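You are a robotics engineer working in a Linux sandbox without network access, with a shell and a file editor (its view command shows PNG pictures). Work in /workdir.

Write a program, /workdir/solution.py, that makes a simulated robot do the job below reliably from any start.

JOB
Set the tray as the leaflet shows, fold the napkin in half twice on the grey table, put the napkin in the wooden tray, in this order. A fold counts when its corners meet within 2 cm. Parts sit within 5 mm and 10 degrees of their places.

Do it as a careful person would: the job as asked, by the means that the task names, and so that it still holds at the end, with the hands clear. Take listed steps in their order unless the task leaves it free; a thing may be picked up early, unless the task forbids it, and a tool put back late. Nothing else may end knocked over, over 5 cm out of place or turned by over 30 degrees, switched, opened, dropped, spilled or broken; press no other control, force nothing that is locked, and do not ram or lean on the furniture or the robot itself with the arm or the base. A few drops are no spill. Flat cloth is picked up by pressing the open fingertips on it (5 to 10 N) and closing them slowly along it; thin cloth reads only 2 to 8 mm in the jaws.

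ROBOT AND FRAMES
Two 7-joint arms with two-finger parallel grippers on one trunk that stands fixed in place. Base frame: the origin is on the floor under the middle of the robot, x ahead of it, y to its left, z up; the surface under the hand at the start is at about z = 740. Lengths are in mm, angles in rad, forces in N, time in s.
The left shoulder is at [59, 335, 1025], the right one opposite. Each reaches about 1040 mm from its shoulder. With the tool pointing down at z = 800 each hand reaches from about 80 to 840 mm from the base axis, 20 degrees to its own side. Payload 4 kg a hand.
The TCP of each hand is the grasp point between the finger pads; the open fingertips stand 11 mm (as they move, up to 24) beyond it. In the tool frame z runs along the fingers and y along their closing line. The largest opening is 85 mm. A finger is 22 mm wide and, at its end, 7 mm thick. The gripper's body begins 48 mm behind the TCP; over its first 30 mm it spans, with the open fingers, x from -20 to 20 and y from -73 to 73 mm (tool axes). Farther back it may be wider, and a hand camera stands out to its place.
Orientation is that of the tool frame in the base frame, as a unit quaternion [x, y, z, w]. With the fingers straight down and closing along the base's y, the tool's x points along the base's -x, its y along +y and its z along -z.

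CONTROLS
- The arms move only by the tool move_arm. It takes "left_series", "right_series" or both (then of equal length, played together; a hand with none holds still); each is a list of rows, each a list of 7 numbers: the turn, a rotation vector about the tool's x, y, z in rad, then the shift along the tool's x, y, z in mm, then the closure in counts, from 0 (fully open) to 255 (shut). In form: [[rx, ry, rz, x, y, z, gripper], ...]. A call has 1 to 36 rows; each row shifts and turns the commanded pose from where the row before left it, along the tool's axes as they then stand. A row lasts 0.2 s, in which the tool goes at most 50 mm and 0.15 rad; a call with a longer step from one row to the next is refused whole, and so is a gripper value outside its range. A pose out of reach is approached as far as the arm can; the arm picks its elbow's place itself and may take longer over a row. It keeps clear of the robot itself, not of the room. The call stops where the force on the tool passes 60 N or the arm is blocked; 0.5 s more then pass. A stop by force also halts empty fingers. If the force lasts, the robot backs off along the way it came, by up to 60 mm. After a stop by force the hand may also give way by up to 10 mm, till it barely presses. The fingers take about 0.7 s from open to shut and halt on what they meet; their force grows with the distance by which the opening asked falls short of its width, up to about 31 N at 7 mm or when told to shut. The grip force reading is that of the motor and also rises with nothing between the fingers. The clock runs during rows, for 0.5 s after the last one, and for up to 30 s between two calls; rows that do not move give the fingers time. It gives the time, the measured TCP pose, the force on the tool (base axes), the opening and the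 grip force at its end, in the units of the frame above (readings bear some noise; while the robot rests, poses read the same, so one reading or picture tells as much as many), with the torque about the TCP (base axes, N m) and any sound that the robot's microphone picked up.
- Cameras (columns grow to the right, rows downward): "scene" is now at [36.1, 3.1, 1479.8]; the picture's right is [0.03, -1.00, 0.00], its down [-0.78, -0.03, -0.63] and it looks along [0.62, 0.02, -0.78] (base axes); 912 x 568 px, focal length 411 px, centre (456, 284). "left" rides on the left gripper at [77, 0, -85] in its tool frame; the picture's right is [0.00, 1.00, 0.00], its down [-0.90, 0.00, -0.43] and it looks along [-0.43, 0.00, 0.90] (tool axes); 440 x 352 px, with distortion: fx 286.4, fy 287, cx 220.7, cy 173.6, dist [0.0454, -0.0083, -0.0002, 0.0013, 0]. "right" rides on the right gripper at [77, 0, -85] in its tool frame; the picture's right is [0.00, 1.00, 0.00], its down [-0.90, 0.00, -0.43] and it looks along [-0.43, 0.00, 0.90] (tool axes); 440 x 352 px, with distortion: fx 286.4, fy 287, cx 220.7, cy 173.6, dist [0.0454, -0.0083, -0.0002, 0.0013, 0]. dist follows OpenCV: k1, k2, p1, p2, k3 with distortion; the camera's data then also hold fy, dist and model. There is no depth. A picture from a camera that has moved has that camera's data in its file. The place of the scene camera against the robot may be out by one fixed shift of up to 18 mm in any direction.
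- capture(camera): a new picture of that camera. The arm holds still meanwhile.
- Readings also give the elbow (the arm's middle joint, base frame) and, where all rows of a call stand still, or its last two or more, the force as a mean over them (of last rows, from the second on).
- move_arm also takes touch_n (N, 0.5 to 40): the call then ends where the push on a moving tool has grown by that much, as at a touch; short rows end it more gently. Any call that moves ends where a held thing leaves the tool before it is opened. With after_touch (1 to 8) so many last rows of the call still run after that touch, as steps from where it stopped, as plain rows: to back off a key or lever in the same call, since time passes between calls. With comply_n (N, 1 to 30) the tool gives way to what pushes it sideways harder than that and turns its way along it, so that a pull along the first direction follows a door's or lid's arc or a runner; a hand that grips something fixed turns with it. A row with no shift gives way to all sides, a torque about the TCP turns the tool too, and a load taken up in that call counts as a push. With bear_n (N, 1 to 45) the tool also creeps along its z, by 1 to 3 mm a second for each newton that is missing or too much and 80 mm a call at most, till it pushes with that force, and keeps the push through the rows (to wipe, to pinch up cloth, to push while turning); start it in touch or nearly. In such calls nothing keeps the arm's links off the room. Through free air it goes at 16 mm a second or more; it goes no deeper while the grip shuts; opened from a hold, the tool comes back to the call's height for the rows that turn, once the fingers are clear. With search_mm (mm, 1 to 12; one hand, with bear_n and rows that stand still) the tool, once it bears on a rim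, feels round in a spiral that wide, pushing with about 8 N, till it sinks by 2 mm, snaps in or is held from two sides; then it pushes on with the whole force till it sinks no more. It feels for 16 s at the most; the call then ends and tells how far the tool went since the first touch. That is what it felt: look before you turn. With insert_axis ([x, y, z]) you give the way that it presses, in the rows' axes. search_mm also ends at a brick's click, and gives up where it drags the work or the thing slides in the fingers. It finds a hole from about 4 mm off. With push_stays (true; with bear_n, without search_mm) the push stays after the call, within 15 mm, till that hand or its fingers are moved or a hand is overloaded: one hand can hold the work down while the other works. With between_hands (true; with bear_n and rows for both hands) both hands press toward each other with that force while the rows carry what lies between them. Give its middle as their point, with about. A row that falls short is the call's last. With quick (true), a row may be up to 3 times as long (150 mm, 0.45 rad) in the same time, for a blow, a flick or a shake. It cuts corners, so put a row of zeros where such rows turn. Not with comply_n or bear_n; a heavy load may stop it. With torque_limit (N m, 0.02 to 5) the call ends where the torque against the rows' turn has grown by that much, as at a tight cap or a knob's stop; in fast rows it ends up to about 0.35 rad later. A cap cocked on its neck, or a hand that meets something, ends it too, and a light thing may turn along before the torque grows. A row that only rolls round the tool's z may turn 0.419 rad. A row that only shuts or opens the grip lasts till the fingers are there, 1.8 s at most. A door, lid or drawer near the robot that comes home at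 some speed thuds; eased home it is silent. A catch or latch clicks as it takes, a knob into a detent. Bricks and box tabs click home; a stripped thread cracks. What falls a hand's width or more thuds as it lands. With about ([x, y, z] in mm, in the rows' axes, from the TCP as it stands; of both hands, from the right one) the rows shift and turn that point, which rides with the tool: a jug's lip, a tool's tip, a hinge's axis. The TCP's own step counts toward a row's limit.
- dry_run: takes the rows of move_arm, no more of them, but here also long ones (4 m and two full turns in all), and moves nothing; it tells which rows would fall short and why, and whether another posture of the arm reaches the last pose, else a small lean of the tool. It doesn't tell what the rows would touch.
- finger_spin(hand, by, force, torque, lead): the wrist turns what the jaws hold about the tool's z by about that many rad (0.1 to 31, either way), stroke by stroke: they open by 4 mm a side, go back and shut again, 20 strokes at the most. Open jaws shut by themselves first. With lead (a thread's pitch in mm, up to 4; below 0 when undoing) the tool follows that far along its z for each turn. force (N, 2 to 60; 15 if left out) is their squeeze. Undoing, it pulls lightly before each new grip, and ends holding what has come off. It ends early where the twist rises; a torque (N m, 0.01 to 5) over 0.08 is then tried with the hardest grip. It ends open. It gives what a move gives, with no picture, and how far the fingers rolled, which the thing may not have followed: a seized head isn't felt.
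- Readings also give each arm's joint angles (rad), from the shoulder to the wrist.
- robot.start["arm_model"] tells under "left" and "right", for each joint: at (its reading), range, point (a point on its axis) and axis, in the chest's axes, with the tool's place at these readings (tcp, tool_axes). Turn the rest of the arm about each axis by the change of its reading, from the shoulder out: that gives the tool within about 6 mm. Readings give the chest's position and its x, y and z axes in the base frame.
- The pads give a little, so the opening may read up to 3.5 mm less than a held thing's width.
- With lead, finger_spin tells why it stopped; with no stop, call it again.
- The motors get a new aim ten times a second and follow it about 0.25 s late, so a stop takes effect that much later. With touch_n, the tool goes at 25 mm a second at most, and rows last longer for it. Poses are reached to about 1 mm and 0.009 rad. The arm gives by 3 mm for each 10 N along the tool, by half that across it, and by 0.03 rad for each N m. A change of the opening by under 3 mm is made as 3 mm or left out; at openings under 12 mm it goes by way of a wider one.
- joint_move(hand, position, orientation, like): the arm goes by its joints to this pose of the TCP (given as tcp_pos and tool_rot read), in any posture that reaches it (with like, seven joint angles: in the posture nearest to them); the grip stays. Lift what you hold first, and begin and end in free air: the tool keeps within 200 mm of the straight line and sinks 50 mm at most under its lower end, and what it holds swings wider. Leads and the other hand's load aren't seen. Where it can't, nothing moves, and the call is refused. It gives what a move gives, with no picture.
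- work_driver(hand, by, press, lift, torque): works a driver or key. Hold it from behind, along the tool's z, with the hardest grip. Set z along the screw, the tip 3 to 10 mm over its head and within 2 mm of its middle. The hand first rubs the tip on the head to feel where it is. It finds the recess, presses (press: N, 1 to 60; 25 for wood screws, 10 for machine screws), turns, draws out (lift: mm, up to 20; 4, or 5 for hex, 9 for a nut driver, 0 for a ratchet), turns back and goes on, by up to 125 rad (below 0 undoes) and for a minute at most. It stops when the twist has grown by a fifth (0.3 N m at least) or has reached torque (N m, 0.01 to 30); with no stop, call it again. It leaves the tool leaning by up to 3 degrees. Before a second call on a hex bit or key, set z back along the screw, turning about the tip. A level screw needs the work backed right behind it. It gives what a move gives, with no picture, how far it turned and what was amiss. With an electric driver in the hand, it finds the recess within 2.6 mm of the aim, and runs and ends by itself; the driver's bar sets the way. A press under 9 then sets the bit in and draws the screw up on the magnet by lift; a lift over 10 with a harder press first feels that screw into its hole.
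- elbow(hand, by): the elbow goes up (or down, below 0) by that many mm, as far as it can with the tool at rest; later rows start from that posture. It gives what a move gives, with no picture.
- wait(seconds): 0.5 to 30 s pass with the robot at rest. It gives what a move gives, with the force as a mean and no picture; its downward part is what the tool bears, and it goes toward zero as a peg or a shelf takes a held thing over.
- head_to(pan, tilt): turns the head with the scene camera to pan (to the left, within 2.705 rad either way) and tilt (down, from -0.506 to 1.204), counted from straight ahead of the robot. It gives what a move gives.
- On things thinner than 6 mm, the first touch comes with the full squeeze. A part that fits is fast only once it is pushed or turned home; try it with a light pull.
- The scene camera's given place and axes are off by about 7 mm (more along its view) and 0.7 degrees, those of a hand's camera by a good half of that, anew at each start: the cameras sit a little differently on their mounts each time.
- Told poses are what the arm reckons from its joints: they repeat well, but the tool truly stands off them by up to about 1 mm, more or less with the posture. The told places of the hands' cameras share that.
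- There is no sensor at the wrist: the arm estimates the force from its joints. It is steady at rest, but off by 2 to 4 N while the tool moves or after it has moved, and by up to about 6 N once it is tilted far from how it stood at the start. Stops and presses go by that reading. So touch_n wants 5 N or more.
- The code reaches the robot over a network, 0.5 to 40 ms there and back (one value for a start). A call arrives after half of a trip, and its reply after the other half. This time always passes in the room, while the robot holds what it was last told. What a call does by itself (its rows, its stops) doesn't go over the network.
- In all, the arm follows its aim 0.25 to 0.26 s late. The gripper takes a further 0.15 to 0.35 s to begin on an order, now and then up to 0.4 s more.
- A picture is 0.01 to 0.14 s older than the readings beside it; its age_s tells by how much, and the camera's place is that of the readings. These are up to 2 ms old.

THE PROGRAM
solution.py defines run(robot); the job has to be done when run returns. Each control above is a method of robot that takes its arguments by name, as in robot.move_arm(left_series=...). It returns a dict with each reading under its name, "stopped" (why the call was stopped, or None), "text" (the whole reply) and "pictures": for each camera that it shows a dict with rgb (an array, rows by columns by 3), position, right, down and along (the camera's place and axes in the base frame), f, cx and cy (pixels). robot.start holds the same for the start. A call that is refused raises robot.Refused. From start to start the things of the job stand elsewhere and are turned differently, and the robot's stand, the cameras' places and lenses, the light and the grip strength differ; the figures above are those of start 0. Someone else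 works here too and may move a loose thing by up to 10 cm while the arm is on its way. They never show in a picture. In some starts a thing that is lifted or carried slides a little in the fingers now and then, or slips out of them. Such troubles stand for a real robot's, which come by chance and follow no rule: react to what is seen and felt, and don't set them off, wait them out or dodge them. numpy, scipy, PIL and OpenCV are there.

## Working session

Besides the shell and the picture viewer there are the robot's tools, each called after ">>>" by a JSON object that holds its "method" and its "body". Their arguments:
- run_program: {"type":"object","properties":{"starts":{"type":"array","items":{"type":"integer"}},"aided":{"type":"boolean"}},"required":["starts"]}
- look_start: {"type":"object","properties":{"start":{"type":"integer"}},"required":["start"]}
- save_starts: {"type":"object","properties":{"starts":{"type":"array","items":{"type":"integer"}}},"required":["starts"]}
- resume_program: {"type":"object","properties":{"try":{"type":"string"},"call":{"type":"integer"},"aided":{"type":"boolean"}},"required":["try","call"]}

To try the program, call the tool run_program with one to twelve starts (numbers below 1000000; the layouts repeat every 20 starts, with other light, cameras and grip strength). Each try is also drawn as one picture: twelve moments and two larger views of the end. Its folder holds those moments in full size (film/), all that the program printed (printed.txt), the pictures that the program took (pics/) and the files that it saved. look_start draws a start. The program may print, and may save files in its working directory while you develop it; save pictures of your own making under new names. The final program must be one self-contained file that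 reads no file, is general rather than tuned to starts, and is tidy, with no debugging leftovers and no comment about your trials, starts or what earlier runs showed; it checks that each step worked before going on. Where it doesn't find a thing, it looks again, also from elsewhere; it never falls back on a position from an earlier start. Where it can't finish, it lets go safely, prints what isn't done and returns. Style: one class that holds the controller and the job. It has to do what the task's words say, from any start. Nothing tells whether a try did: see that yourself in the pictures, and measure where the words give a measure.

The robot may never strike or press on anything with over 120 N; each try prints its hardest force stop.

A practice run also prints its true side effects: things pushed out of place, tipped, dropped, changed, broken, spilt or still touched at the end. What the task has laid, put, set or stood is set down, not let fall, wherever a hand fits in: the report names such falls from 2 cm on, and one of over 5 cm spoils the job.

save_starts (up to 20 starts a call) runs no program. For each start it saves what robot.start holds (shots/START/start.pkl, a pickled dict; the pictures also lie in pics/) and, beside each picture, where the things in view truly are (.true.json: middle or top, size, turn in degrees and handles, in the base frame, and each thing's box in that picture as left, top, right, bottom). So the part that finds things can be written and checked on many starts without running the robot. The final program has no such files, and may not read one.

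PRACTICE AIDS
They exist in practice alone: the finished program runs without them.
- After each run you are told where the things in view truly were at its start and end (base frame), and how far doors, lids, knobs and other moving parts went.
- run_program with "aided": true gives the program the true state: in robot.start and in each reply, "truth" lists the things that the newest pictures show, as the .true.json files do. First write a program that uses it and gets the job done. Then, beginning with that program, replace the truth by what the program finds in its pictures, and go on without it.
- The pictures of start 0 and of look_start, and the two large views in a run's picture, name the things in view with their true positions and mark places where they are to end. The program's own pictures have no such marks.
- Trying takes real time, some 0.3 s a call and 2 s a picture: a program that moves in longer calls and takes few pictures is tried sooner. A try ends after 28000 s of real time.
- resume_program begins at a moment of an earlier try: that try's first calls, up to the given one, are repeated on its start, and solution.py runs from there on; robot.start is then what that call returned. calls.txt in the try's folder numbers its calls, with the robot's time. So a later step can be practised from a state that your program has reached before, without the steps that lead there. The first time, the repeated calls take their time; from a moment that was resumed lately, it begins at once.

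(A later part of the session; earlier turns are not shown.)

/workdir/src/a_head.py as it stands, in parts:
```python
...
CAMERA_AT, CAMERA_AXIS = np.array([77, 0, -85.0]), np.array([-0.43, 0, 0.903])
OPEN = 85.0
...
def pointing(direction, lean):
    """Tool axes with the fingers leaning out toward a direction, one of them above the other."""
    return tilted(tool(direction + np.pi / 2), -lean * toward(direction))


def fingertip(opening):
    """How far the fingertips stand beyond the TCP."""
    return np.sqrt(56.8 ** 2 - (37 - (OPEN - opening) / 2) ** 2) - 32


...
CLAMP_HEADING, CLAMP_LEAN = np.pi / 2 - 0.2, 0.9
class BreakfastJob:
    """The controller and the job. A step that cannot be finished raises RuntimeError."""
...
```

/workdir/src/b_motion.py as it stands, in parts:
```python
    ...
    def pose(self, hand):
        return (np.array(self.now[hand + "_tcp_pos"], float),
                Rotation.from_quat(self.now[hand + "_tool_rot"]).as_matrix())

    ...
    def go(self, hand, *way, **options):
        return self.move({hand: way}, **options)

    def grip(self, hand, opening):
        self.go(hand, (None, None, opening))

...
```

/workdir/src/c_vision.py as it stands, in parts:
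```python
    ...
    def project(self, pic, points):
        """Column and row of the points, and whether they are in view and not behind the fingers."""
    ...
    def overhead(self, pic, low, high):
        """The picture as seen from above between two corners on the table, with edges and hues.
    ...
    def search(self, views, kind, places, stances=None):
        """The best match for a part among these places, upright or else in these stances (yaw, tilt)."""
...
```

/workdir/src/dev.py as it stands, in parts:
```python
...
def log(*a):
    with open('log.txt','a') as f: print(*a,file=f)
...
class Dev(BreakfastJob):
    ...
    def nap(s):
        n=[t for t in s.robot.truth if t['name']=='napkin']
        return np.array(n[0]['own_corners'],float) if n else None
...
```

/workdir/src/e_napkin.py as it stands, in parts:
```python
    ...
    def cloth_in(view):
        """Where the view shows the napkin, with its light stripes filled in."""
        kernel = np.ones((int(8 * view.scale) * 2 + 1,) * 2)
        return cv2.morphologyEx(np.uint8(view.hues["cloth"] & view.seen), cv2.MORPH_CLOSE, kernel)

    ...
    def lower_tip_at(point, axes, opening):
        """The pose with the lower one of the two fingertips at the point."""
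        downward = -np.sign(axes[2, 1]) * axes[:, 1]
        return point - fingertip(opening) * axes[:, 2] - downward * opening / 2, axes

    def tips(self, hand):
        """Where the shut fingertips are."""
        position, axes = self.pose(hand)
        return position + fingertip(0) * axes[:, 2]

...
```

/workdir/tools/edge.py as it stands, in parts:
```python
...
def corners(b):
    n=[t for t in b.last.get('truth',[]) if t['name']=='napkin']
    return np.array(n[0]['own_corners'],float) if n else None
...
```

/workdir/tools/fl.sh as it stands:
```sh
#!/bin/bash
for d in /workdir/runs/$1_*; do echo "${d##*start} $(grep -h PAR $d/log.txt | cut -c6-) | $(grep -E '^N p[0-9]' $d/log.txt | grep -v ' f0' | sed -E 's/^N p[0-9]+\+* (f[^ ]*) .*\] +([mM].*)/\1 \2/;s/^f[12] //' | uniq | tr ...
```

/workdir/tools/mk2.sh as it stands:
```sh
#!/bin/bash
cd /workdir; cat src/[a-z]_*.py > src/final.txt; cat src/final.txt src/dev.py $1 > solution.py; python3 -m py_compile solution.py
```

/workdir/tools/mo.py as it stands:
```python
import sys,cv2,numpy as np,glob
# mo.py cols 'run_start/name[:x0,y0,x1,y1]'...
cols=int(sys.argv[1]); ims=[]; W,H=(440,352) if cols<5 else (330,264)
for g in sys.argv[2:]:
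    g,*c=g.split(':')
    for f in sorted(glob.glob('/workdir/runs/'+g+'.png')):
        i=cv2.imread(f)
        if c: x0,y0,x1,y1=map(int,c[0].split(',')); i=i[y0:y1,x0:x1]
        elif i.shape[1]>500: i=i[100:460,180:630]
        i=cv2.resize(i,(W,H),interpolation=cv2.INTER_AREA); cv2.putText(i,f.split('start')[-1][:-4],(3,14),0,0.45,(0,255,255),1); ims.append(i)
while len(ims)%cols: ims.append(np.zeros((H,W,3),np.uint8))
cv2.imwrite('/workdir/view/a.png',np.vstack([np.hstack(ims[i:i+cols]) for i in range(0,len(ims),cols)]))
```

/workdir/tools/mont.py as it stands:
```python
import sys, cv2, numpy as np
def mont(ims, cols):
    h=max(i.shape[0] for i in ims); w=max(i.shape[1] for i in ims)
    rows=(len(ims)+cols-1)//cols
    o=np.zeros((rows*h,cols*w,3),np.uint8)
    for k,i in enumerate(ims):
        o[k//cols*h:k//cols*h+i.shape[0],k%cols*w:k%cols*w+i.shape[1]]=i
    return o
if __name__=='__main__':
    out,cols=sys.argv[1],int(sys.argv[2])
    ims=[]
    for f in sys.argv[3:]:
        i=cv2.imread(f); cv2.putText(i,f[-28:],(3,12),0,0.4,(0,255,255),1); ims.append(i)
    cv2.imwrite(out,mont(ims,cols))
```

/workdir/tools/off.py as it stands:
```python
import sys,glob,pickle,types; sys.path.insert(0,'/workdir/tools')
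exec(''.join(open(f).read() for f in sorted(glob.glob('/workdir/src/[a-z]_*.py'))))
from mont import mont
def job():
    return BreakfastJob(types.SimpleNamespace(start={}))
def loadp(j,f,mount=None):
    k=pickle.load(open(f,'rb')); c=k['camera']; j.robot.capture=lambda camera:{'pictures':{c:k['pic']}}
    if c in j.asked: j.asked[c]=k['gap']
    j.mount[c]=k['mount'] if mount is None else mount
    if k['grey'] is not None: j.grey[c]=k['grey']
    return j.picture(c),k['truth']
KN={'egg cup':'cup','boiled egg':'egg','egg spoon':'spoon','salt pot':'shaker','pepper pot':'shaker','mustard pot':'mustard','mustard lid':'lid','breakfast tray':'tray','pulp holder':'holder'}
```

View /workdir/view/a.png

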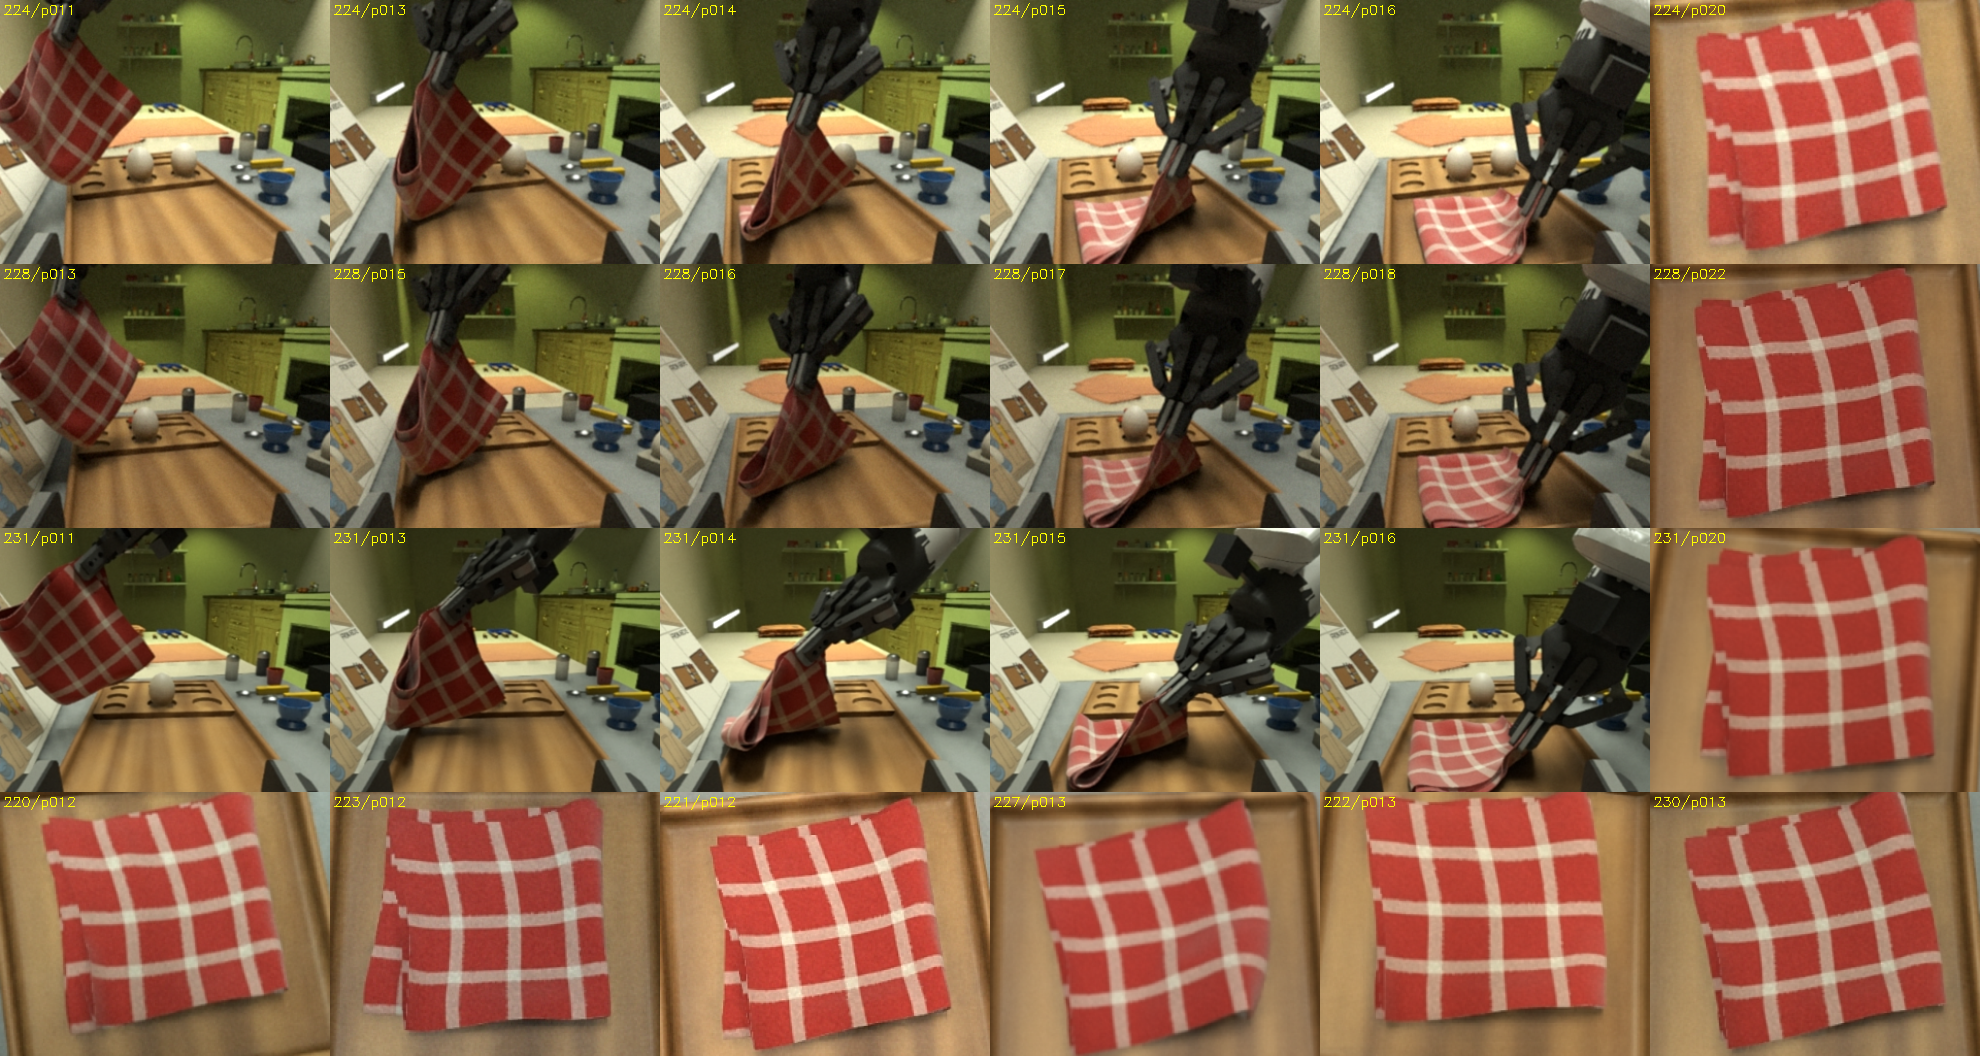

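```bash
cd /workdir; for r in 041 042 043 044 045 046 047 048; do echo "# $r"; tools/fl.sh $r | grep -E "^[0-9]" | sed -E 's/\| (m[0-9]+,[0-9]+\|)+/|/;s/ AB/:/g' | cut -c1-130; done; grep -n "PAR" runs/048_start184/*.py runs/047_start184/*.py 2>/dev/null | head; ls runs/048_start184 | grep -v "^p[0-9]"
```

```text
# 041
0 rush |  
11 rush 0.0 3.0 |  
12 rop 10 0.7 |  
13 rush 0.7 30 |  
14 igh1 36 |  
4 rush1 0.0 |  
7 igh 0.0 2.8 |  
8 rush1 36 15 |  
# 042
0  |  
13  |  
14  |  
17  |  
19  |  
7  |  
# 043
0 rush 8 |  
10 rop |  
15 rush 8 48 25 |  
17 rush 6 30 |  
2 rop 10 |  
4 rush 6 |  
5 rush 8 30 |  
6 rush 10 |  
# 044
0 0,) |  
17 0, 2, 3) |  
2 2,) |  
7 1,) |  
# 045
0  | m6,8 (6,-1) (0,3)|m7,7 (8,3) (0,2)|m7,7 (5,4) (-1,3)|M6 (0,3)|M7 (7,2)|M5 (3,-5)| 
17  | m6,9 (3,0) (-2,1)|m5,8 (4,4) (-2,2)|m5,7 (3,5) (-1,2)|M11 (-6,3)|M11 (7,7)|M12 (6,-5)| 
4  | m13,13 (6,-1) (-4,3)|m12,13 (5,1) (-6,3)|m13,17 (-3,4) (-4,3)|M20 (-7,6)|M20 (5,10)|M15 (7,-5)| 
5  | m5,6 (2,-1) (-2,1)|m6,6 (4,1) (-3,0)|m6,6 (0,3) (-3,1)|M6 (-2,4)|M6 (3,3)|M6 (2,-3)| 
# 046
184  12 9 |  (the shaker is lost).
185  18 9 | m7,9 (3,0) (-2,0)|m6,7 (5,4) (-3,-2)|m7,7 (-1,5) (-2,0)|M24 (-12,1)|M24 (1,12)|M25 (4,12)|M23 (11,-4)| 
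186  24 9 | m6,7 (2,-1) (-3,1)|m6,7 (1,1) (-3,1)|m6,7 (-2,5) (-3,1)|M19 (-9,1)|M20 (1,11)|M23 (3,12)|M16 (7,-5)| 
187  18 12 | m6,6 (3,1) (-2,1)|m6,6 (3,3) (-2,1)|m7,7 (-3,4) (-2,1)|M23 (-14,0)|M24 (2,13)|M25 (4,13)|fNone M26 (14,-1)| (the napk
188  12 12 | m6,7 (4,1) (-3,1)|m5,6 (4,3) (-3,1)|m5,6 (-3,5) (-2,2)|M26 (-13,3)|M26 (1,14)|M23 (11,-3)| 
189  24 12 | m5,8 (5,1) (-1,1)|m6,6 (5,2) (-2,1)|m5,7 (-2,3) (-2,1)|M25 (-11,1)|M24 (1,13)|M26 (5,12)|fNone M26 (14,-2)| (the napk
190  18 10.5 | m6,6 (2,-1) (-3,2)|m6,6 (1,1) (-2,1)|m6,7 (-2,5) (-3,1)|M19 (-9,2)|M19 (2,11)|M20 (5,10)|M16 (8,-1)| 
191  30 10.5 | m6,6 (-1,0) (-5,1)|m5,6 (3,3) (-4,1)|m6,7 (-5,6) (-4,1)|M29 (-13,9)|M28 (6,14)|M29 (10,-12)| 
# 047
184  12 9 -8 18 1 |M16:4,-12|M17:-10,-8|M13:-8,6| 
185  12 9 -8 18 2 |M18:12,-8|M23:-3,-19|M24:-4,-20|M23:-18,4| 
186  0 6 -8 18 2 |M20:4,-15|M22:-14,-11|M19:-12,12| 
187  6 7 -12 18 2 |M19:-5,-15|M18:-14,0|M19:6,15| 
188  5 9 -16 18 0 |M25:6,-19|M27:-19,-8|fNone m5,14| (the napkin does not lie neatly in the tray).
189  0 9 -18 18 0 |M19:-5,-14|M19:-14,5|M15:4,10| 
190  5 9 -8 18 0 |M17:14,0|M18:0,-14|M19:-2,-17|M18:-16,0| 
191  20 9 -12 22 2 |M12:-6,-6|M12:-8,-1|M8:0,6| 
# 048
184  18 9 -3 21 1 |M11:-2,5|M10:5,-4|M10:-4,-8| 
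185  18 9 -3 21 2 |M7:3,1|M9:2,-4|M8:2,-4|M7:-4,-3| 
186  18 9 -3 21 1 |fNone m7,7|m6,7|M13:4,-8|M14:-8,-7|M15:-6,10| 
187  18 9 -3 21 2 |M17:8,-2|M18:0,-11|M23:-1,-16|M20:-16,0| 
188  18 9 -3 21 1 |M15:2,-12|M15:-10,-8|M13:-10,7| 
189  18 9 -3 21 2 |M11:-2,-8|M17:-5,-12|M18:-6,-13|M14:-12,6| 
190  18 9 -3 21 1 |M10:-1,-6|M10:-6,0|M8:0,6| 
191  18 9 -3 21 2 |M6:0,-2|M6:-2,-3|M8:-4,-4|M7:-4,0| 
runs/048_start184/solution.py:114:COMPARTMENT = (-80, 0)
runs/048_start184/solution.py:145:PART_COUNTS = {"cup": 2, "mustard": 1, "lid": 1, "spoon": 2, "egg": 2, "shaker": 2}
runs/048_start184/solution.py:564:            for kind, count in PART_COUNTS.items():
runs/048_start184/solution.py:569:            if len(self.parts) == sum(PART_COUNTS.values()):
runs/048_start184/solution.py:776:            return self.on_tray(*COMPARTMENT, TRAY_FLOOR), half_yaw
runs/048_start184/solution.py:1136:        end = self.on_tray(*COMPARTMENT, TRAY_FLOOR) - 38 * toward(yaw) + 66 * left_of(toward(yaw))
runs/048_start184/solution.py:1155:        square = self.see_napkin(self.on_tray(*COMPARTMENT, 0), 280, TRAY_FLOOR)
runs/048_start184/solution.py:1321:log('N PAR',ADV,HS,DY,BACK,ORDER)
runs/047_start184/solution.py:114:COMPARTMENT = (-80, 0)
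runs/047_start184/solution.py:145:PART_COUNTS = {"cup": 2, "mustard": 1, "lid": 1, "spoon": 2, "egg": 2, "shaker": 2}
calls.txt
film
film.png
log.txt
pics
printed.txt
solution.py
```

```bash
cd /workdir; sed -n '/def fold_second/,/def fold_napkin/p' runs/047_start184/solution.py | tail -32; tail -4 runs/047_start184/solution.py | cut -c1-250;  sed -n '/def fold_second/,/def fold_napkin/p' runs/045_start0/solution.py | tail -32
```

```text
            strip = self.pull_over_edge(strip)
            if self.clamp(strip.corners[0, 1] + 1):
                break
        else:
            raise RuntimeError("the napkin's corners could not be taken")
        start, end = flat(self.tips("right")) + TABLE * Z, strip.corners[3] - 2 * X + (CLAMP_DEPTH + 7) * Y
        span, length = self.tips("left")[1] - start[1] + 3, end[0] - start[0]
        rise = ((10, 40, 0.3), (0.2 * length, 100, 0.9), (0.4 * length, 125, 1.5), (0.6 * length, 115, 2.1))
        self.follow([stage(start + x * X + height * Z, turn) for x, height, turn in rise], 15)
        fall = (((-75, 0, 75), 2.6), ((-15 - BACK, DY, 35), 2.9), ((-BACK, DY, 15), np.pi))
        self.follow([stage(end + shift, turn) for shift, turn in fall], 12)
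        if ORDER:
            self.smooth_tuck()
        self.unclamp(4 * Z - 43 * toward(CLAMP_HEADING), 70 * Z - 55 * toward(CLAMP_HEADING))
        if not ORDER:
            self.smooth_tuck()
        self.lift_off("left")

    def smooth_tuck(self):
        """The left hand lets its tuck go and strokes it flat, just above the cloth below."""
        def pose(x, height):
            return self.reach("left", tuck + x * X + (HS + height) * Z, tool(np.pi / 2), sway=X)

        tuck, position = flat(self.tips("left")) + TABLE * Z, self.pose("left")[0]
        self.go("left", (position + 6 * Z,), (None, None, 40), (position + 45 * Z,))
        self.go("left", (*pose(-25, 40), 0), (None, None, None, 2))
        self.go("left", pose(-25, 0), (None, None, None, 2), pose(65, 0), step=8)
        if ORDER == 2:
            self.go("left", pose(65, 35), pose(-15, 35), pose(-15, 3))
            self.go("left", (None, None, None, 5), bear_n=6)

    def fold_napkin(self):
    quick(s); s.run()
AWAY=False
ADV,HS,DY,BACK,ORDER=[(12,9,-8,18,1),(12,9,-8,18,2),(0,6,-8,18,2),(6,7,-12,18,2),(5,9,-16,18,0),(0,9,-18,18,0),(5,9,-8,18,0),(20,9,-12,22,2)][START%8]
log('N PAR',ADV,HS,DY,BACK,ORDER)
        point = strip.corners[0] + (PINCH / 2 + 1) * along + (NAPKIN / 2 - 16) * left_of(along)
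        pose = self.reach("left", point + 9 * Z, tool(heading(left_of(along))), PINCH, left_of(along))
        self.travel("left", pose[0] + 150 * Z, pose[1])
        if not self.pinch({"left": pose}):
            return
        for _ in range(2):
            strip = self.pull_over_edge(strip)
            if self.clamp(strip.corners[0, 1] + 1):
                break
        else:
            raise RuntimeError("the napkin's corners could not be taken")
        start, end = flat(self.tips("right")) + TABLE * Z, strip.corners[3] - 2 * X + (CLAMP_DEPTH + 7) * Y
        span, length = self.tips("left")[1] - start[1] + 3, end[0] - start[0]
        rise = ((10, 40, 0.3), (0.2 * length, 100, 0.9), (0.4 * length, 125, 1.5), (0.6 * length, 115, 2.1))
        self.follow([stage(start + x * X + height * Z, turn) for x, height, turn in rise], 15)
        fall = (((-75, 0, 75), 2.6), ((-33, -8, 35), 2.9), ((-18, -8, 15), np.pi))
        self.follow([stage(end + shift, turn) for shift, turn in fall], 12)
        self.unclamp(4 * Z - 43 * toward(CLAMP_HEADING), 70 * Z - 55 * toward(CLAMP_HEADING))
        self.smooth_tuck()

    def smooth_tuck(self):
        """The left hand lets its tuck go and strokes it flat, just above the cloth below."""
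        def pose(x, height):
            return self.reach("left", tuck + x * X + (9 + height) * Z, tool(np.pi / 2), sway=X)

        tuck, position = flat(self.tips("left")) + TABLE * Z, self.pose("left")[0]
        self.go("left", (position + 6 * Z,), (None, None, 40), (position + 45 * Z,))
        self.go("left", (*pose(-25, 40), 0), (None, None, None, 2))
        self.go("left", pose(-25, 0), (None, None, None, 2), pose(65, 0), step=8)
        self.lift_off("left")

    def fold_napkin(self):
```

```bash
cd /workdir; cat > exp/o3.py <<'E'
def mark(s,t):
    s.robot.capture(camera='scene'); K=s.nap()
    if K is None: return
    if not hasattr(s,'K0'):
        s.up=np.argsort(K[:,0])[:2]; s.lo=np.argsort(K[:,0])[2:]; s.K0=K[s.lo].mean(0); s.trace=['seen%d,%d'%tuple((s.strip.corners[3]-s.K0)[:2].round()),'y%.2f'%s.strip.yaw]; return
    s.trace.append('%s %d,%d,%d'%(t,*(K[s.up].mean(0)-K[s.lo].mean(0)).round())); d=K[s.lo].mean(0)-s.K0
    if abs(d).max()>1.5: s.trace.append('L%d,%d'%tuple(d[:2].round())); s.K0=K[s.lo].mean(0)
_pull=Dev.pull_over_edge; _sm=Dev.smooth_tuck
def pull(s,st): s.strip=_pull(s,st); mark(s,''); return s.strip
def smooth(s):
    mark(s,'held'); s.robot.capture(camera='right'); s.robot.capture(camera='left'); log('O p%d'%(s.robot.k-2)); _sm(s); mark(s,'str'); s.robot.capture(camera='right'); s.f2=1
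def unclamp(self,*way):
    if not getattr(self,'f2',0): return BreakfastJob.unclamp(self,*way)
    self.f2=0
    start, axes = self.tips("right"), self.pose("right")[1]
    self.go("right", self.lower_tip_at(start, axes, 14), (None, None, 14)); mark(self,'open')
    self.go("right", self.lower_tip_at(start + way[0], axes, 14), step=9); mark(self,'out'); self.robot.capture(camera='right')
    self.go("right", self.lower_tip_at(start + way[1], axes, 14), step=9); mark(self,'up'); self.robot.capture(camera='right')
    self.grip("right", OPEN); log('T',*self.trace)
Dev.pull_over_edge=pull; Dev.smooth_tuck=smooth; Dev.unclamp=unclamp
AWAY=True
E
tools/mk2.sh "exp/n4.py exp/o3.py"
```

```text
(no output)
```

>>> {"method": "run_program", "body": {"starts": [221,222,223,224,225,227,229,230], "aided": true}}

```text
start 221: the program ran to its end; ended at 288 s after 125 calls; force stops 0; side effects: none; picture: runs/053_start221/film.png
truly, at the start (base frame, mm): breakfast tray middle [617.0, -150.0, 751.0], turned -84.0 degrees; egg cup middle [313.0, -157.0, 758.0], turned -180.0 degrees; boiled egg middle [379.0, 13.0, 772.0], turned 82.0 degrees; egg cup middle [415.0, -150.0, 758.0], turned -52.0 degrees; boiled egg middle [375.0, 215.0, 768.0], turned -179.0 degrees; egg spoon middle [311.0, -405.0, 748.0], turned 0.0 degrees; egg spoon middle [369.0, -254.0, 748.0], turned 90.0 degrees; salt pot middle [442.0, -372.0, 768.0], turned -102.0 degrees; pepper pot middle [362.0, -354.0, 768.0], turned 79.0 degrees; mustard pot middle [426.0, -319.0, 757.0], turned 95.0 degrees; mustard lid middle [357.0, 143.0, 754.0], turned -23.0 degrees; napkin middle [594.0, 258.0, 740.0], its own corners [[428.0, 405.0, 741.0], [447.0, 103.0, 741.0], [750.0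, 117.0, 741.0], [731.0, 418.0, 741.0]], 100% lying open; grey table top [647.0, 34.0, 740.0], turned 90.0 degrees; wooden tray top [608.0, -70.0, 748.0], turned -84.0 degrees; pulp holder middle [374.0, -24.0, 749.0], turned 82.0 degrees
truly, at the end (base frame, mm): napkin middle [605.0, -68.0, 752.0], its own corners [[531.0, -2.0, 752.0], [533.0, -4.0, 751.0], [532.0, 9.0, 750.0], [536.0, 8.0, 749.0]], 28% lying open

start 222: the program ran to its end; ended at 341 s after 145 calls; force stops 0; side effects: none; picture: runs/053_start222/film.png
truly, at the start (base frame, mm): breakfast tray middle [723.0, -246.0, 751.0], turned 87.0 degrees; egg cup middle [459.0, -159.0, 758.0], turned 90.0 degrees; boiled egg middle [490.0, -4.0, 772.0], turned 68.0 degrees; egg cup middle [531.0, -153.0, 758.0], turned 90.0 degrees; boiled egg middle [662.0, 8.0, 768.0], turned 123.0 degrees; egg spoon middle [497.0, -217.0, 748.0], turned -89.0 degrees; egg spoon middle [479.0, -279.0, 748.0], turned -95.0 degrees; salt pot middle [550.0, -377.0, 768.0], turned 169.0 degrees; pepper pot middle [434.0, -357.0, 768.0], turned 46.0 degrees; mustard pot middle [491.0, -345.0, 757.0], turned 95.0 degrees; mustard lid middle [473.0, 147.0, 754.0], turned 60.0 degrees; napkin middle [712.0, 258.0, 740.0], its own corners [[587.0, 441.0, 741.0], [533.0, 143.0, 741.0], [830.0, 83.0, 741.0], [885.0, 381.0, 741.0]], 100% lying open; grey table top [747.0, 34.0, 740.0], turned 90.0 degrees; wooden tray top [719.0, -326.0, 748.0], turned 87.0 degrees; pulp holder middle [476.0, -38.0, 749.0], turned 68.0 degrees
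truly, at the end (base frame, mm): napkin middle [710.0, -322.0, 752.0], its own corners [[652.0, -234.0, 750.0], [652.0, -235.0, 749.0], [661.0, -236.0, 749.0], [667.0, -239.0, 749.0]], 27% lying open

start 223: the program ran to its end; ended at 304 s after 132 calls; force stops 0; side effects: none; picture: runs/053_start223/film.png
truly, at the start (base frame, mm): breakfast tray middle [603.0, -129.0, 751.0], turned -91.0 degrees; egg cup middle [537.0, -404.0, 758.0], turned 169.0 degrees; boiled egg middle [355.0, 156.0, 768.0], turned 179.0 degrees; egg cup middle [406.0, -152.0, 758.0], turned 102.0 degrees; boiled egg middle [369.0, -68.0, 772.0], turned 92.0 degrees; egg spoon middle [354.0, -217.0, 748.0], turned 82.0 degrees; egg spoon middle [395.0, -265.0, 748.0], turned -88.0 degrees; salt pot middle [369.0, -375.0, 768.0], turned -112.0 degrees; pepper pot middle [370.0, -316.0, 768.0], turned -131.0 degrees; mustard pot middle [435.0, -346.0, 757.0], turned -53.0 degrees; mustard lid middle [302.0, 86.0, 754.0], turned -159.0 degrees; napkin middle [601.0, 273.0, 740.0], its own corners [[424.0, 407.0, 741.0], [466.0, 108.0, 741.0], [768.0, 144.0, 741.0], [726.0, 443.0, 741.0]], 100% lying open; grey table top [647.0, 34.0, 740.0], turned 90.0 degrees; wooden tray top [604.0, -49.0, 748.0], turned -91.0 degrees; pulp holder middle [368.0, -31.0, 749.0], turned 92.0 degrees; breakfast leaflet middle [853.0, -161.0, 873.0], turned -87.0 degrees
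truly, at the end (base frame, mm): napkin middle [603.0, -41.0, 752.0], its own corners [[532.0, 31.0, 751.0], [532.0, 27.0, 750.0], [539.0, 39.0, 750.0], [543.0, 38.0, 749.0]], 28% lying open

start 224: the program ran to its end; ended at 289 s after 124 calls; force stops 0; side effects: none; picture: runs/053_start224/film.png
truly, at the start (base frame, mm): breakfast tray middle [572.0, -165.0, 751.0], turned -84.0 degrees; egg cup middle [310.0, -127.0, 758.0], turned 23.0 degrees; boiled egg middle [369.0, 46.0, 772.0], turned 89.0 degrees; egg cup middle [399.0, -145.0, 758.0], turned 91.0 degrees; boiled egg middle [289.0, 62.0, 768.0], turned -154.0 degrees; egg spoon middle [369.0, -223.0, 748.0], turned -90.0 degrees; egg spoon middle [355.0, -280.0, 748.0], turned -89.0 degrees; salt pot middle [351.0, -337.0, 768.0], turned 45.0 degrees; pepper pot middle [273.0, -414.0, 768.0], turned 68.0 degrees; mustard pot middle [371.0, -397.0, 757.0], turned 17.0 degrees; mustard lid middle [305.0, 192.0, 754.0], turned 4.0 degrees; napkin middle [570.0, 256.0, 740.0], its own corners [[405.0, 405.0, 741.0], [421.0, 103.0, 741.0], [725.0, 113.0, 741.0], [709.0, 415.0, 741.0]], 100% lying open; grey table top [597.0, 34.0, 740.0], turned 90.0 degrees; wooden tray top [564.0, -86.0, 748.0], turned -84.0 degrees; breakfast leaflet middle [828.0, -180.0, 873.0], turned -91.0 degrees; pulp holder middle [368.0, 9.0, 749.0], turned 89.0 degrees
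truly, at the end (base frame, mm): napkin middle [560.0, -82.0, 752.0], its own corners [[487.0, -15.0, 751.0], [489.0, -17.0, 751.0], [488.0, -5.0, 749.0], [495.0, -5.0, 749.0]], 27% lying open

start 225: the program ran to its end; ended at 310 s after 136 calls; force stops 0; side effects: none; picture: runs/053_start225/film.png
truly, at the start (base frame, mm): breakfast tray middle [644.0, -90.0, 751.0], turned 87.0 degrees; egg cup middle [410.0, -52.0, 758.0], turned 84.0 degrees; boiled egg middle [449.0, 97.0, 772.0], turned 69.0 degrees; egg cup middle [481.0, -54.0, 758.0], turned 90.0 degrees; boiled egg middle [412.0, 276.0, 768.0], turned -155.0 degrees; egg spoon middle [445.0, -116.0, 748.0], turned -92.0 degrees; egg spoon middle [436.0, -166.0, 748.0], turned -96.0 degrees; salt pot middle [449.0, -222.0, 768.0], turned 5.0 degrees; pepper pot middle [387.0, -270.0, 768.0], turned -178.0 degrees; mustard pot middle [452.0, -294.0, 757.0], turned -106.0 degrees; mustard lid middle [411.0, 200.0, 754.0], turned -10.0 degrees; napkin middle [635.0, 379.0, 740.0], its own corners [[461.0, 516.0, 741.0], [497.0, 216.0, 741.0], [799.0, 247.0, 741.0], [763.0, 547.0, 741.0]], 100% lying open; grey table top [697.0, 134.0, 740.0], turned 90.0 degrees; wooden tray top [640.0, -170.0, 748.0], turned 87.0 degrees; pulp holder middle [436.0, 62.0, 749.0], turned 69.0 degrees
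truly, at the end (base frame, mm): napkin middle [633.0, -160.0, 752.0], its own corners [[573.0, -81.0, 752.0], [573.0, -83.0, 751.0], [573.0, -76.0, 750.0], [576.0, -78.0, 749.0]], 27% lying open

start 227: the program ran to its end; ended at 306 s after 132 calls; force stops 0; side effects: none; picture: runs/053_start227/film.png
truly, at the start (base frame, mm): breakfast tray middle [738.0, -137.0, 751.0], turned -88.0 degrees; egg cup middle [564.0, -81.0, 758.0], turned 61.0 degrees; boiled egg middle [480.0, 39.0, 772.0], turned 93.0 degrees; egg cup middle [471.0, -121.0, 758.0], turned 69.0 degrees; boiled egg middle [484.0, -35.0, 772.0], turned 93.0 degrees; egg spoon middle [493.0, -193.0, 748.0], turned -94.0 degrees; egg spoon middle [516.0, -247.0, 748.0], turned -89.0 degrees; salt pot middle [565.0, -369.0, 768.0], turned -133.0 degrees; pepper pot middle [497.0, -316.0, 768.0], turned 82.0 degrees; mustard pot middle [500.0, -376.0, 757.0], turned -2.0 degrees; mustard lid middle [459.0, 127.0, 754.0], turned -15.0 degrees; napkin middle [715.0, 256.0, 740.0], its own corners [[585.0, 436.0, 741.0], [538.0, 137.0, 741.0], [838.0, 84.0, 741.0], [884.0, 383.0, 741.0]], 100% lying open; grey table top [747.0, 34.0, 740.0], turned 90.0 degrees; wooden tray top [736.0, -57.0, 748.0], turned -88.0 degrees; pulp holder middle [482.0, 2.0, 749.0], turned 93.0 degrees
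truly, at the end (base frame, mm): napkin middle [732.0, -51.0, 752.0], its own corners [[660.0, 18.0, 752.0], [662.0, 16.0, 751.0], [661.0, 22.0, 750.0], [664.0, 22.0, 749.0]], 27% lying open

start 229: the program ran to its end; ended at 313 s after 132 calls; force stops 0; side effects: none; picture: runs/053_start229/film.png
truly, at the start (base frame, mm): breakfast tray middle [732.0, -154.0, 751.0], turned -92.0 degrees; egg cup middle [449.0, -113.0, 758.0], turned -99.0 degrees; boiled egg middle [538.0, 18.0, 772.0], turned 93.0 degrees; egg cup middle [558.0, -134.0, 758.0], turned 99.0 degrees; boiled egg middle [543.0, -56.0, 772.0], turned 93.0 degrees; egg spoon middle [519.0, -205.0, 748.0], turned -99.0 degrees; egg spoon middle [494.0, -260.0, 748.0], turned -90.0 degrees; salt pot middle [466.0, -349.0, 768.0], turned -73.0 degrees; pepper pot middle [473.0, -405.0, 768.0], turned -174.0 degrees; mustard pot middle [570.0, -339.0, 757.0], turned -60.0 degrees; mustard lid middle [474.0, 97.0, 754.0], turned -102.0 degrees; napkin middle [697.0, 264.0, 740.0], its own corners [[605.0, 465.0, 741.0], [501.0, 181.0, 741.0], [784.0, 71.0, 741.0], [888.0, 355.0, 741.0]], 100% lying open; grey table top [747.0, 34.0, 740.0], turned 90.0 degrees; wooden tray top [735.0, -74.0, 748.0], turned -92.0 degrees; pulp holder middle [540.0, -19.0, 749.0], turned 93.0 degrees
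truly, at the end (base frame, mm): napkin middle [732.0, -64.0, 752.0], its own corners [[667.0, 14.0, 752.0], [668.0, 11.0, 751.0], [668.0, 16.0, 750.0], [672.0, 15.0, 749.0]], 27% lying open

start 230: the program ran to its end; ended at 316 s after 143 calls; force stops 0; side effects: none; picture: runs/053_start230/film.png
truly, at the start (base frame, mm): breakfast tray middle [565.0, -252.0, 751.0], turned -87.0 degrees; egg cup middle [305.0, -129.0, 758.0], turned 85.0 degrees; boiled egg middle [323.0, 38.0, 772.0], turned 117.0 degrees; egg cup middle [389.0, -147.0, 758.0], turned 82.0 degrees; boiled egg middle [357.0, -28.0, 772.0], turned 117.0 degrees; egg spoon middle [323.0, -211.0, 748.0], turned -97.0 degrees; egg spoon middle [324.0, -263.0, 748.0], turned -89.0 degrees; salt pot middle [266.0, -346.0, 768.0], turned 148.0 degrees; pepper pot middle [339.0, -336.0, 768.0], turned -153.0 degrees; mustard pot middle [394.0, -398.0, 757.0], turned 138.0 degrees; mustard lid middle [491.0, 25.0, 754.0], turned -176.0 degrees; napkin middle [532.0, 280.0, 740.0], its own corners [[361.0, 422.0, 741.0], [390.0, 121.0, 741.0], [693.0, 144.0, 741.0], [664.0, 445.0, 741.0]], 100% lying open; grey table top [597.0, 34.0, 740.0], turned 90.0 degrees; wooden tray top [561.0, -172.0, 748.0], turned -87.0 degrees; pulp holder middle [340.0, 5.0, 749.0], turned 117.0 degrees; breakfast leaflet middle [830.0, -83.0, 873.0], turned -91.0 degrees
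truly, at the end (base frame, mm): napkin middle [557.0, -168.0, 751.0], its own corners [[485.0, -91.0, 750.0], [484.0, -95.0, 750.0], [492.0, -94.0, 749.0], [497.0, -96.0, 749.0]], 26% lying open
```

```bash
cd /workdir; for d in runs/053_*; do echo "${d##*start} $(grep '^T' $d/log.txt) $(grep -E '^N p[0-9].* M' $d/log.txt | sed -E 's/.* M/M/' | tr '\n' '|')"; done; A=""; for s in 221 223 222 230; do p=$(grep "^O p" runs/053_start$s/log.txt | cut -c4-); for k in 0 1 3 6 8 9; do A="$A $(printf "053_start$s/p%03d" $((p+k)))"; done; done; python3 tools/mo.py 6 $A
```

```text
221 T seen2,-2 y0.04 held -23,17,32 L-2,-5 str -22,18,32 open -20,18,34 out -8,6,2 up -8,6,2 M18 AB-8,6|M10 AB6,-4|M13 AB-2,-12|
222 T seen3,1 y0.04 held -22,12,36 L-2,-1 str -18,12,34 L-3,-6 open -17,13,34 out -6,-2,2 up -6,-2,2 M12 AB-6,-2|M10 AB-1,-5|M15 AB-2,-10|M15 AB-12,3|
223 T seen2,-1 y0.02 held -21,17,33 L-5,-6 str -20,17,33 open -19,18,35 out -6,6,2 up -6,6,2 M15 AB-6,6|M12 AB7,-7|M15 AB-9,-10|
224 T seen1,-2 y0.03 held -22,17,32 L-4,-6 str -20,18,32 open -19,18,34 out -6,6,2 up -6,6,2 M16 AB-6,6|M11 AB8,-4|M13 AB-4,-11|
225 T seen2,-2 y0.03 held -24,18,34 L-2,-7 str -23,14,33 open -24,15,36 out -8,2,2 up -8,2,2 M14 AB-8,2|M7 AB4,-2|M7 AB-2,-5|
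227 T seen4,-3 y0.01 held -22,16,34 L-4,-6 str -21,15,32 L0,-2 open -20,16,36 out -10,2,2 up -10,2,2 M16 AB-10,2|M7 AB2,0|M6 AB-2,-5|
229 T seen3,-2 y0.02 held -24,14,36 L-1,-4 str -23,12,34 open -22,14,36 out -12,-2,1 up -12,-2,1 M19 AB-12,-2|M8 AB1,-2|M6 AB-2,-3|
230 T seen4,-1 y0.02 held -22,10,36 str -22,12,36 L-2,-2 open -21,12,38 out -4,-4,3 up -4,-4,3 M11 AB-4,-4|M12 AB-2,-7|M15 AB-4,-11|M13 AB-10,2|
```

View /workdir/view/a.png

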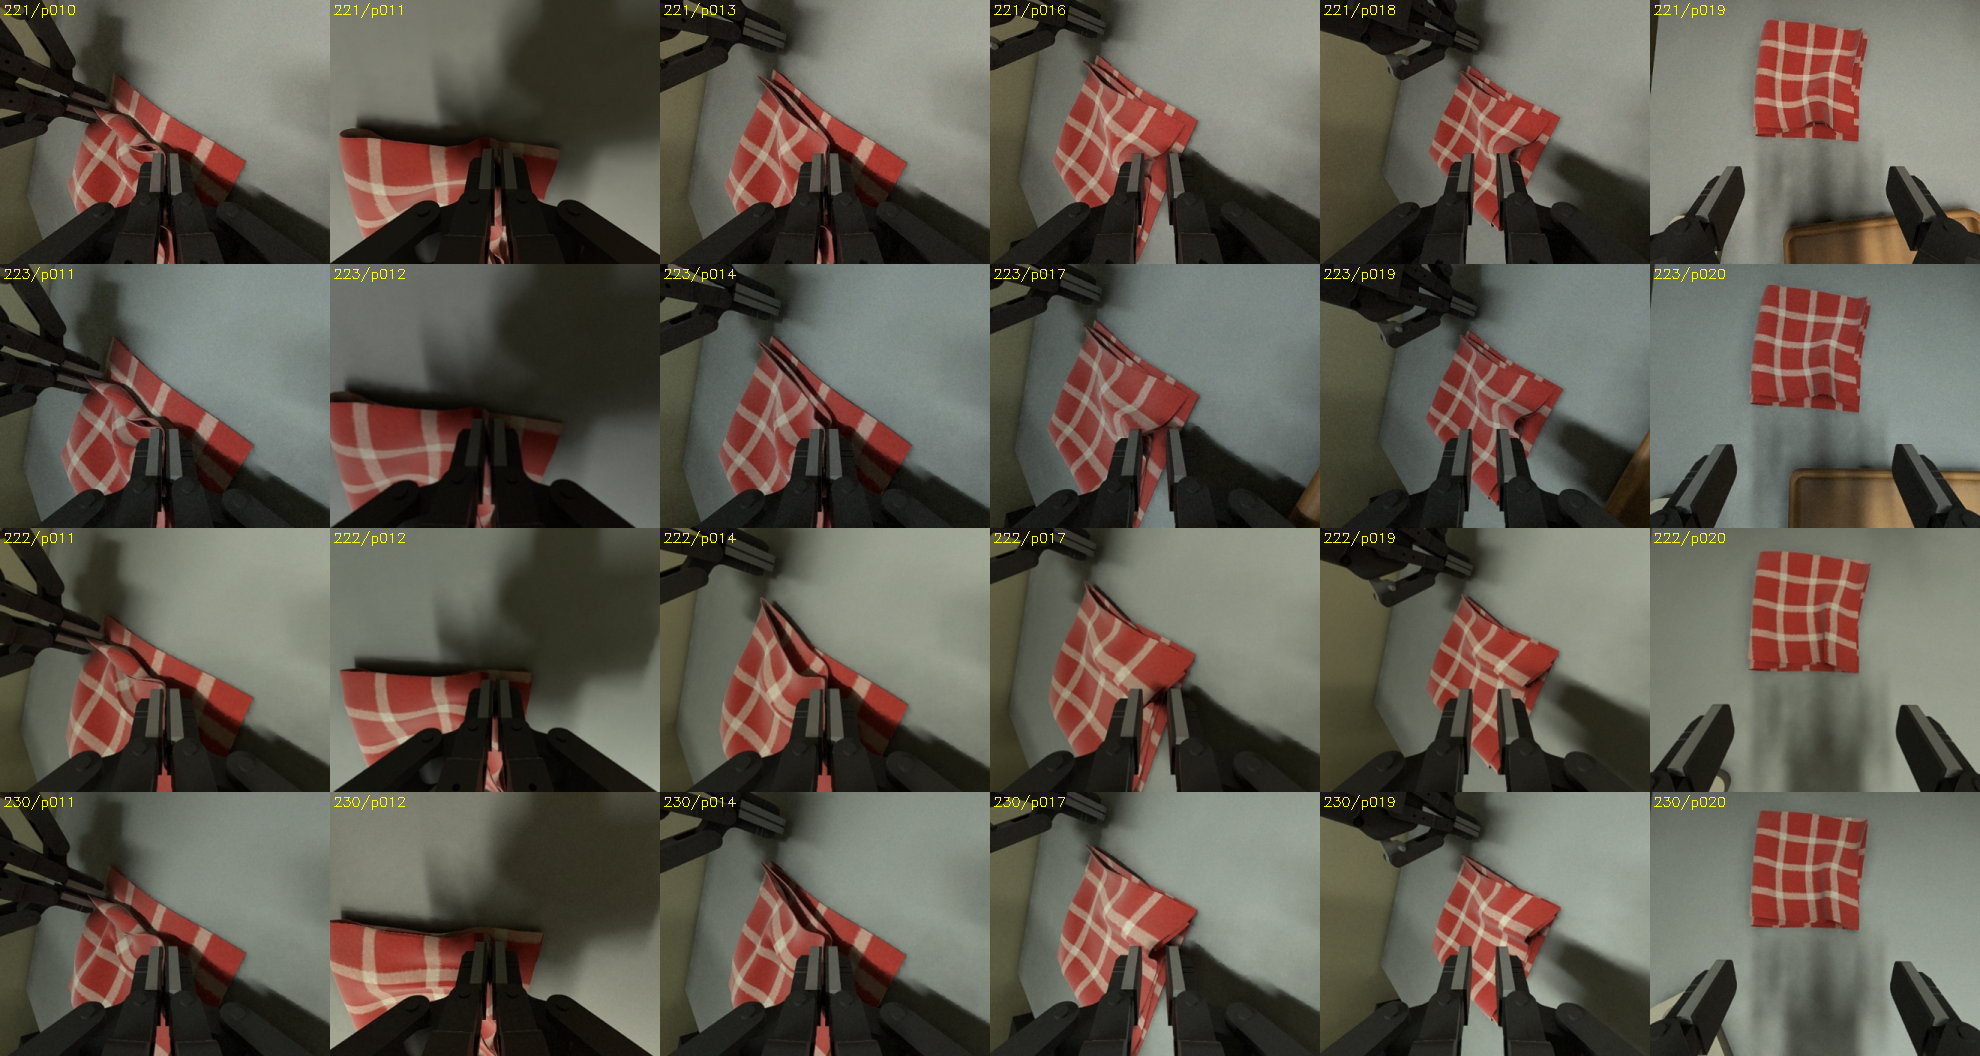

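```bash
cd /workdir; cat > /tmp/a.py <<'E'
exec(open('/workdir/tools/off.py').read()); import re
ims=[]
for d in sorted(glob.glob('/workdir/runs/053_*')):
    p=int(re.search(r'O p(\d+)',open(d+'/log.txt').read())[1]); j=job(); pic,tr=loadp(j,d+'/p%03d.pkl'%p); pic.gap=None
    K=np.array([t for t in tr if t['name']=='napkin'][0]['own_corners']); lo=K[np.argsort(K[:,2])[:2]]; c=lo.mean(0)
    v=j.overhead(pic,c+[-60,-40,0],c+[40,190,0]); m=j.cloth_in(v); i,k=np.nonzero(m); P=v.low+np.c_[i,k]/v.scale-c[:2]
    o=[]
    for s in((1,-1),(1,1)):
        out=P*s; o.append((out[out.sum(1)>out.sum(1).max()-20].max(0)*s).round(1))
    print(d[-3:],o,(lo-c)[0,:2],(pic.position-c).round(),pic.axes[:,2].round(2))
    ims.append(cv2.resize(v.rgb[...,::-1],(460,200)))
for sh,turn in (((-75,0,75),2.6),((-40,0,35),2.9),((-25,0,15),np.pi)):
    R=pointing(CLAMP_HEADING,CLAMP_LEAN)@Rotation.from_rotvec(0.86*turn*Z).as_matrix(); t=c+[0,33,0]+sh-fingertip(0)*R[:,2]
    pic.position=t+R@CAMERA_AT; pic.axes=R@np.array([[0,1,0],[-.903,0,-.43],CAMERA_AXIS]).T
    print(turn,(pic.position-c).round(),np.round(j.project(pic,c+np.array([[0,0,0],[0,152,0],[-40,0,0]]))[:2]).T.tolist())
cv2.imwrite('/workdir/view/a.png',np.vstack([np.hstack(ims[:4]),np.hstack(ims[4:])]))
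E
python3 /tmp/a.py
```

```text
221 [array([ 3.5, -1.4]), array([ 15. , 189.6])] [-2.  2.] [ 33. -39. 106.] [-0.26  0.66 -0.7 ]
222 [array([1.7, 0.4]), array([  2.9, 190. ])] [-2.5  1.5] [ 33. -40. 108.] [-0.26  0.65 -0.71]
223 [array([ 3.7, -1.6]), array([ 21.8, 189.8])] [-2.   2.5] [ 35. -38. 106.] [-0.26  0.66 -0.7 ]
224 [array([ 3. , -1.4]), array([ 17.9, 189.7])] [-2.5  2.5] [ 34. -38. 106.] [-0.27  0.66 -0.7 ]
225 [array([ 3.1, -1.5]), array([ 19.6, 189.7])] [-1.5  2.5] [ 32. -38. 107.] [-0.27  0.66 -0.7 ]
227 [array([ 4.4, -3. ]), array([ 25.6, 189.8])] [-2.  3.] [ 36. -40. 106.] [-0.26  0.66 -0.7 ]
229 [array([ 3.2, -0.4]), array([ 12.9, 189.8])] [-3.  2.] [ 32. -39. 107.] [-0.26  0.66 -0.71]
230 [array([ 3. , -1.4]), array([ 11.6, 180.3])] [-2.5  2.5] [ 34. -44. 107.] [-0.26  0.66 -0.7 ]
2.6 [-38. -24. 191.] [[410.0, 198.0], [249.0, 70.0], [353.0, 244.0]]
2.9 [  9. -35. 139.] [[359.0, 201.0], [179.0, 83.0], [307.0, 269.0]]
3.141592653589793 [ 30. -45. 109.] [[320.0, 209.0], [141.0, 106.0], [282.0, 292.0]]
```

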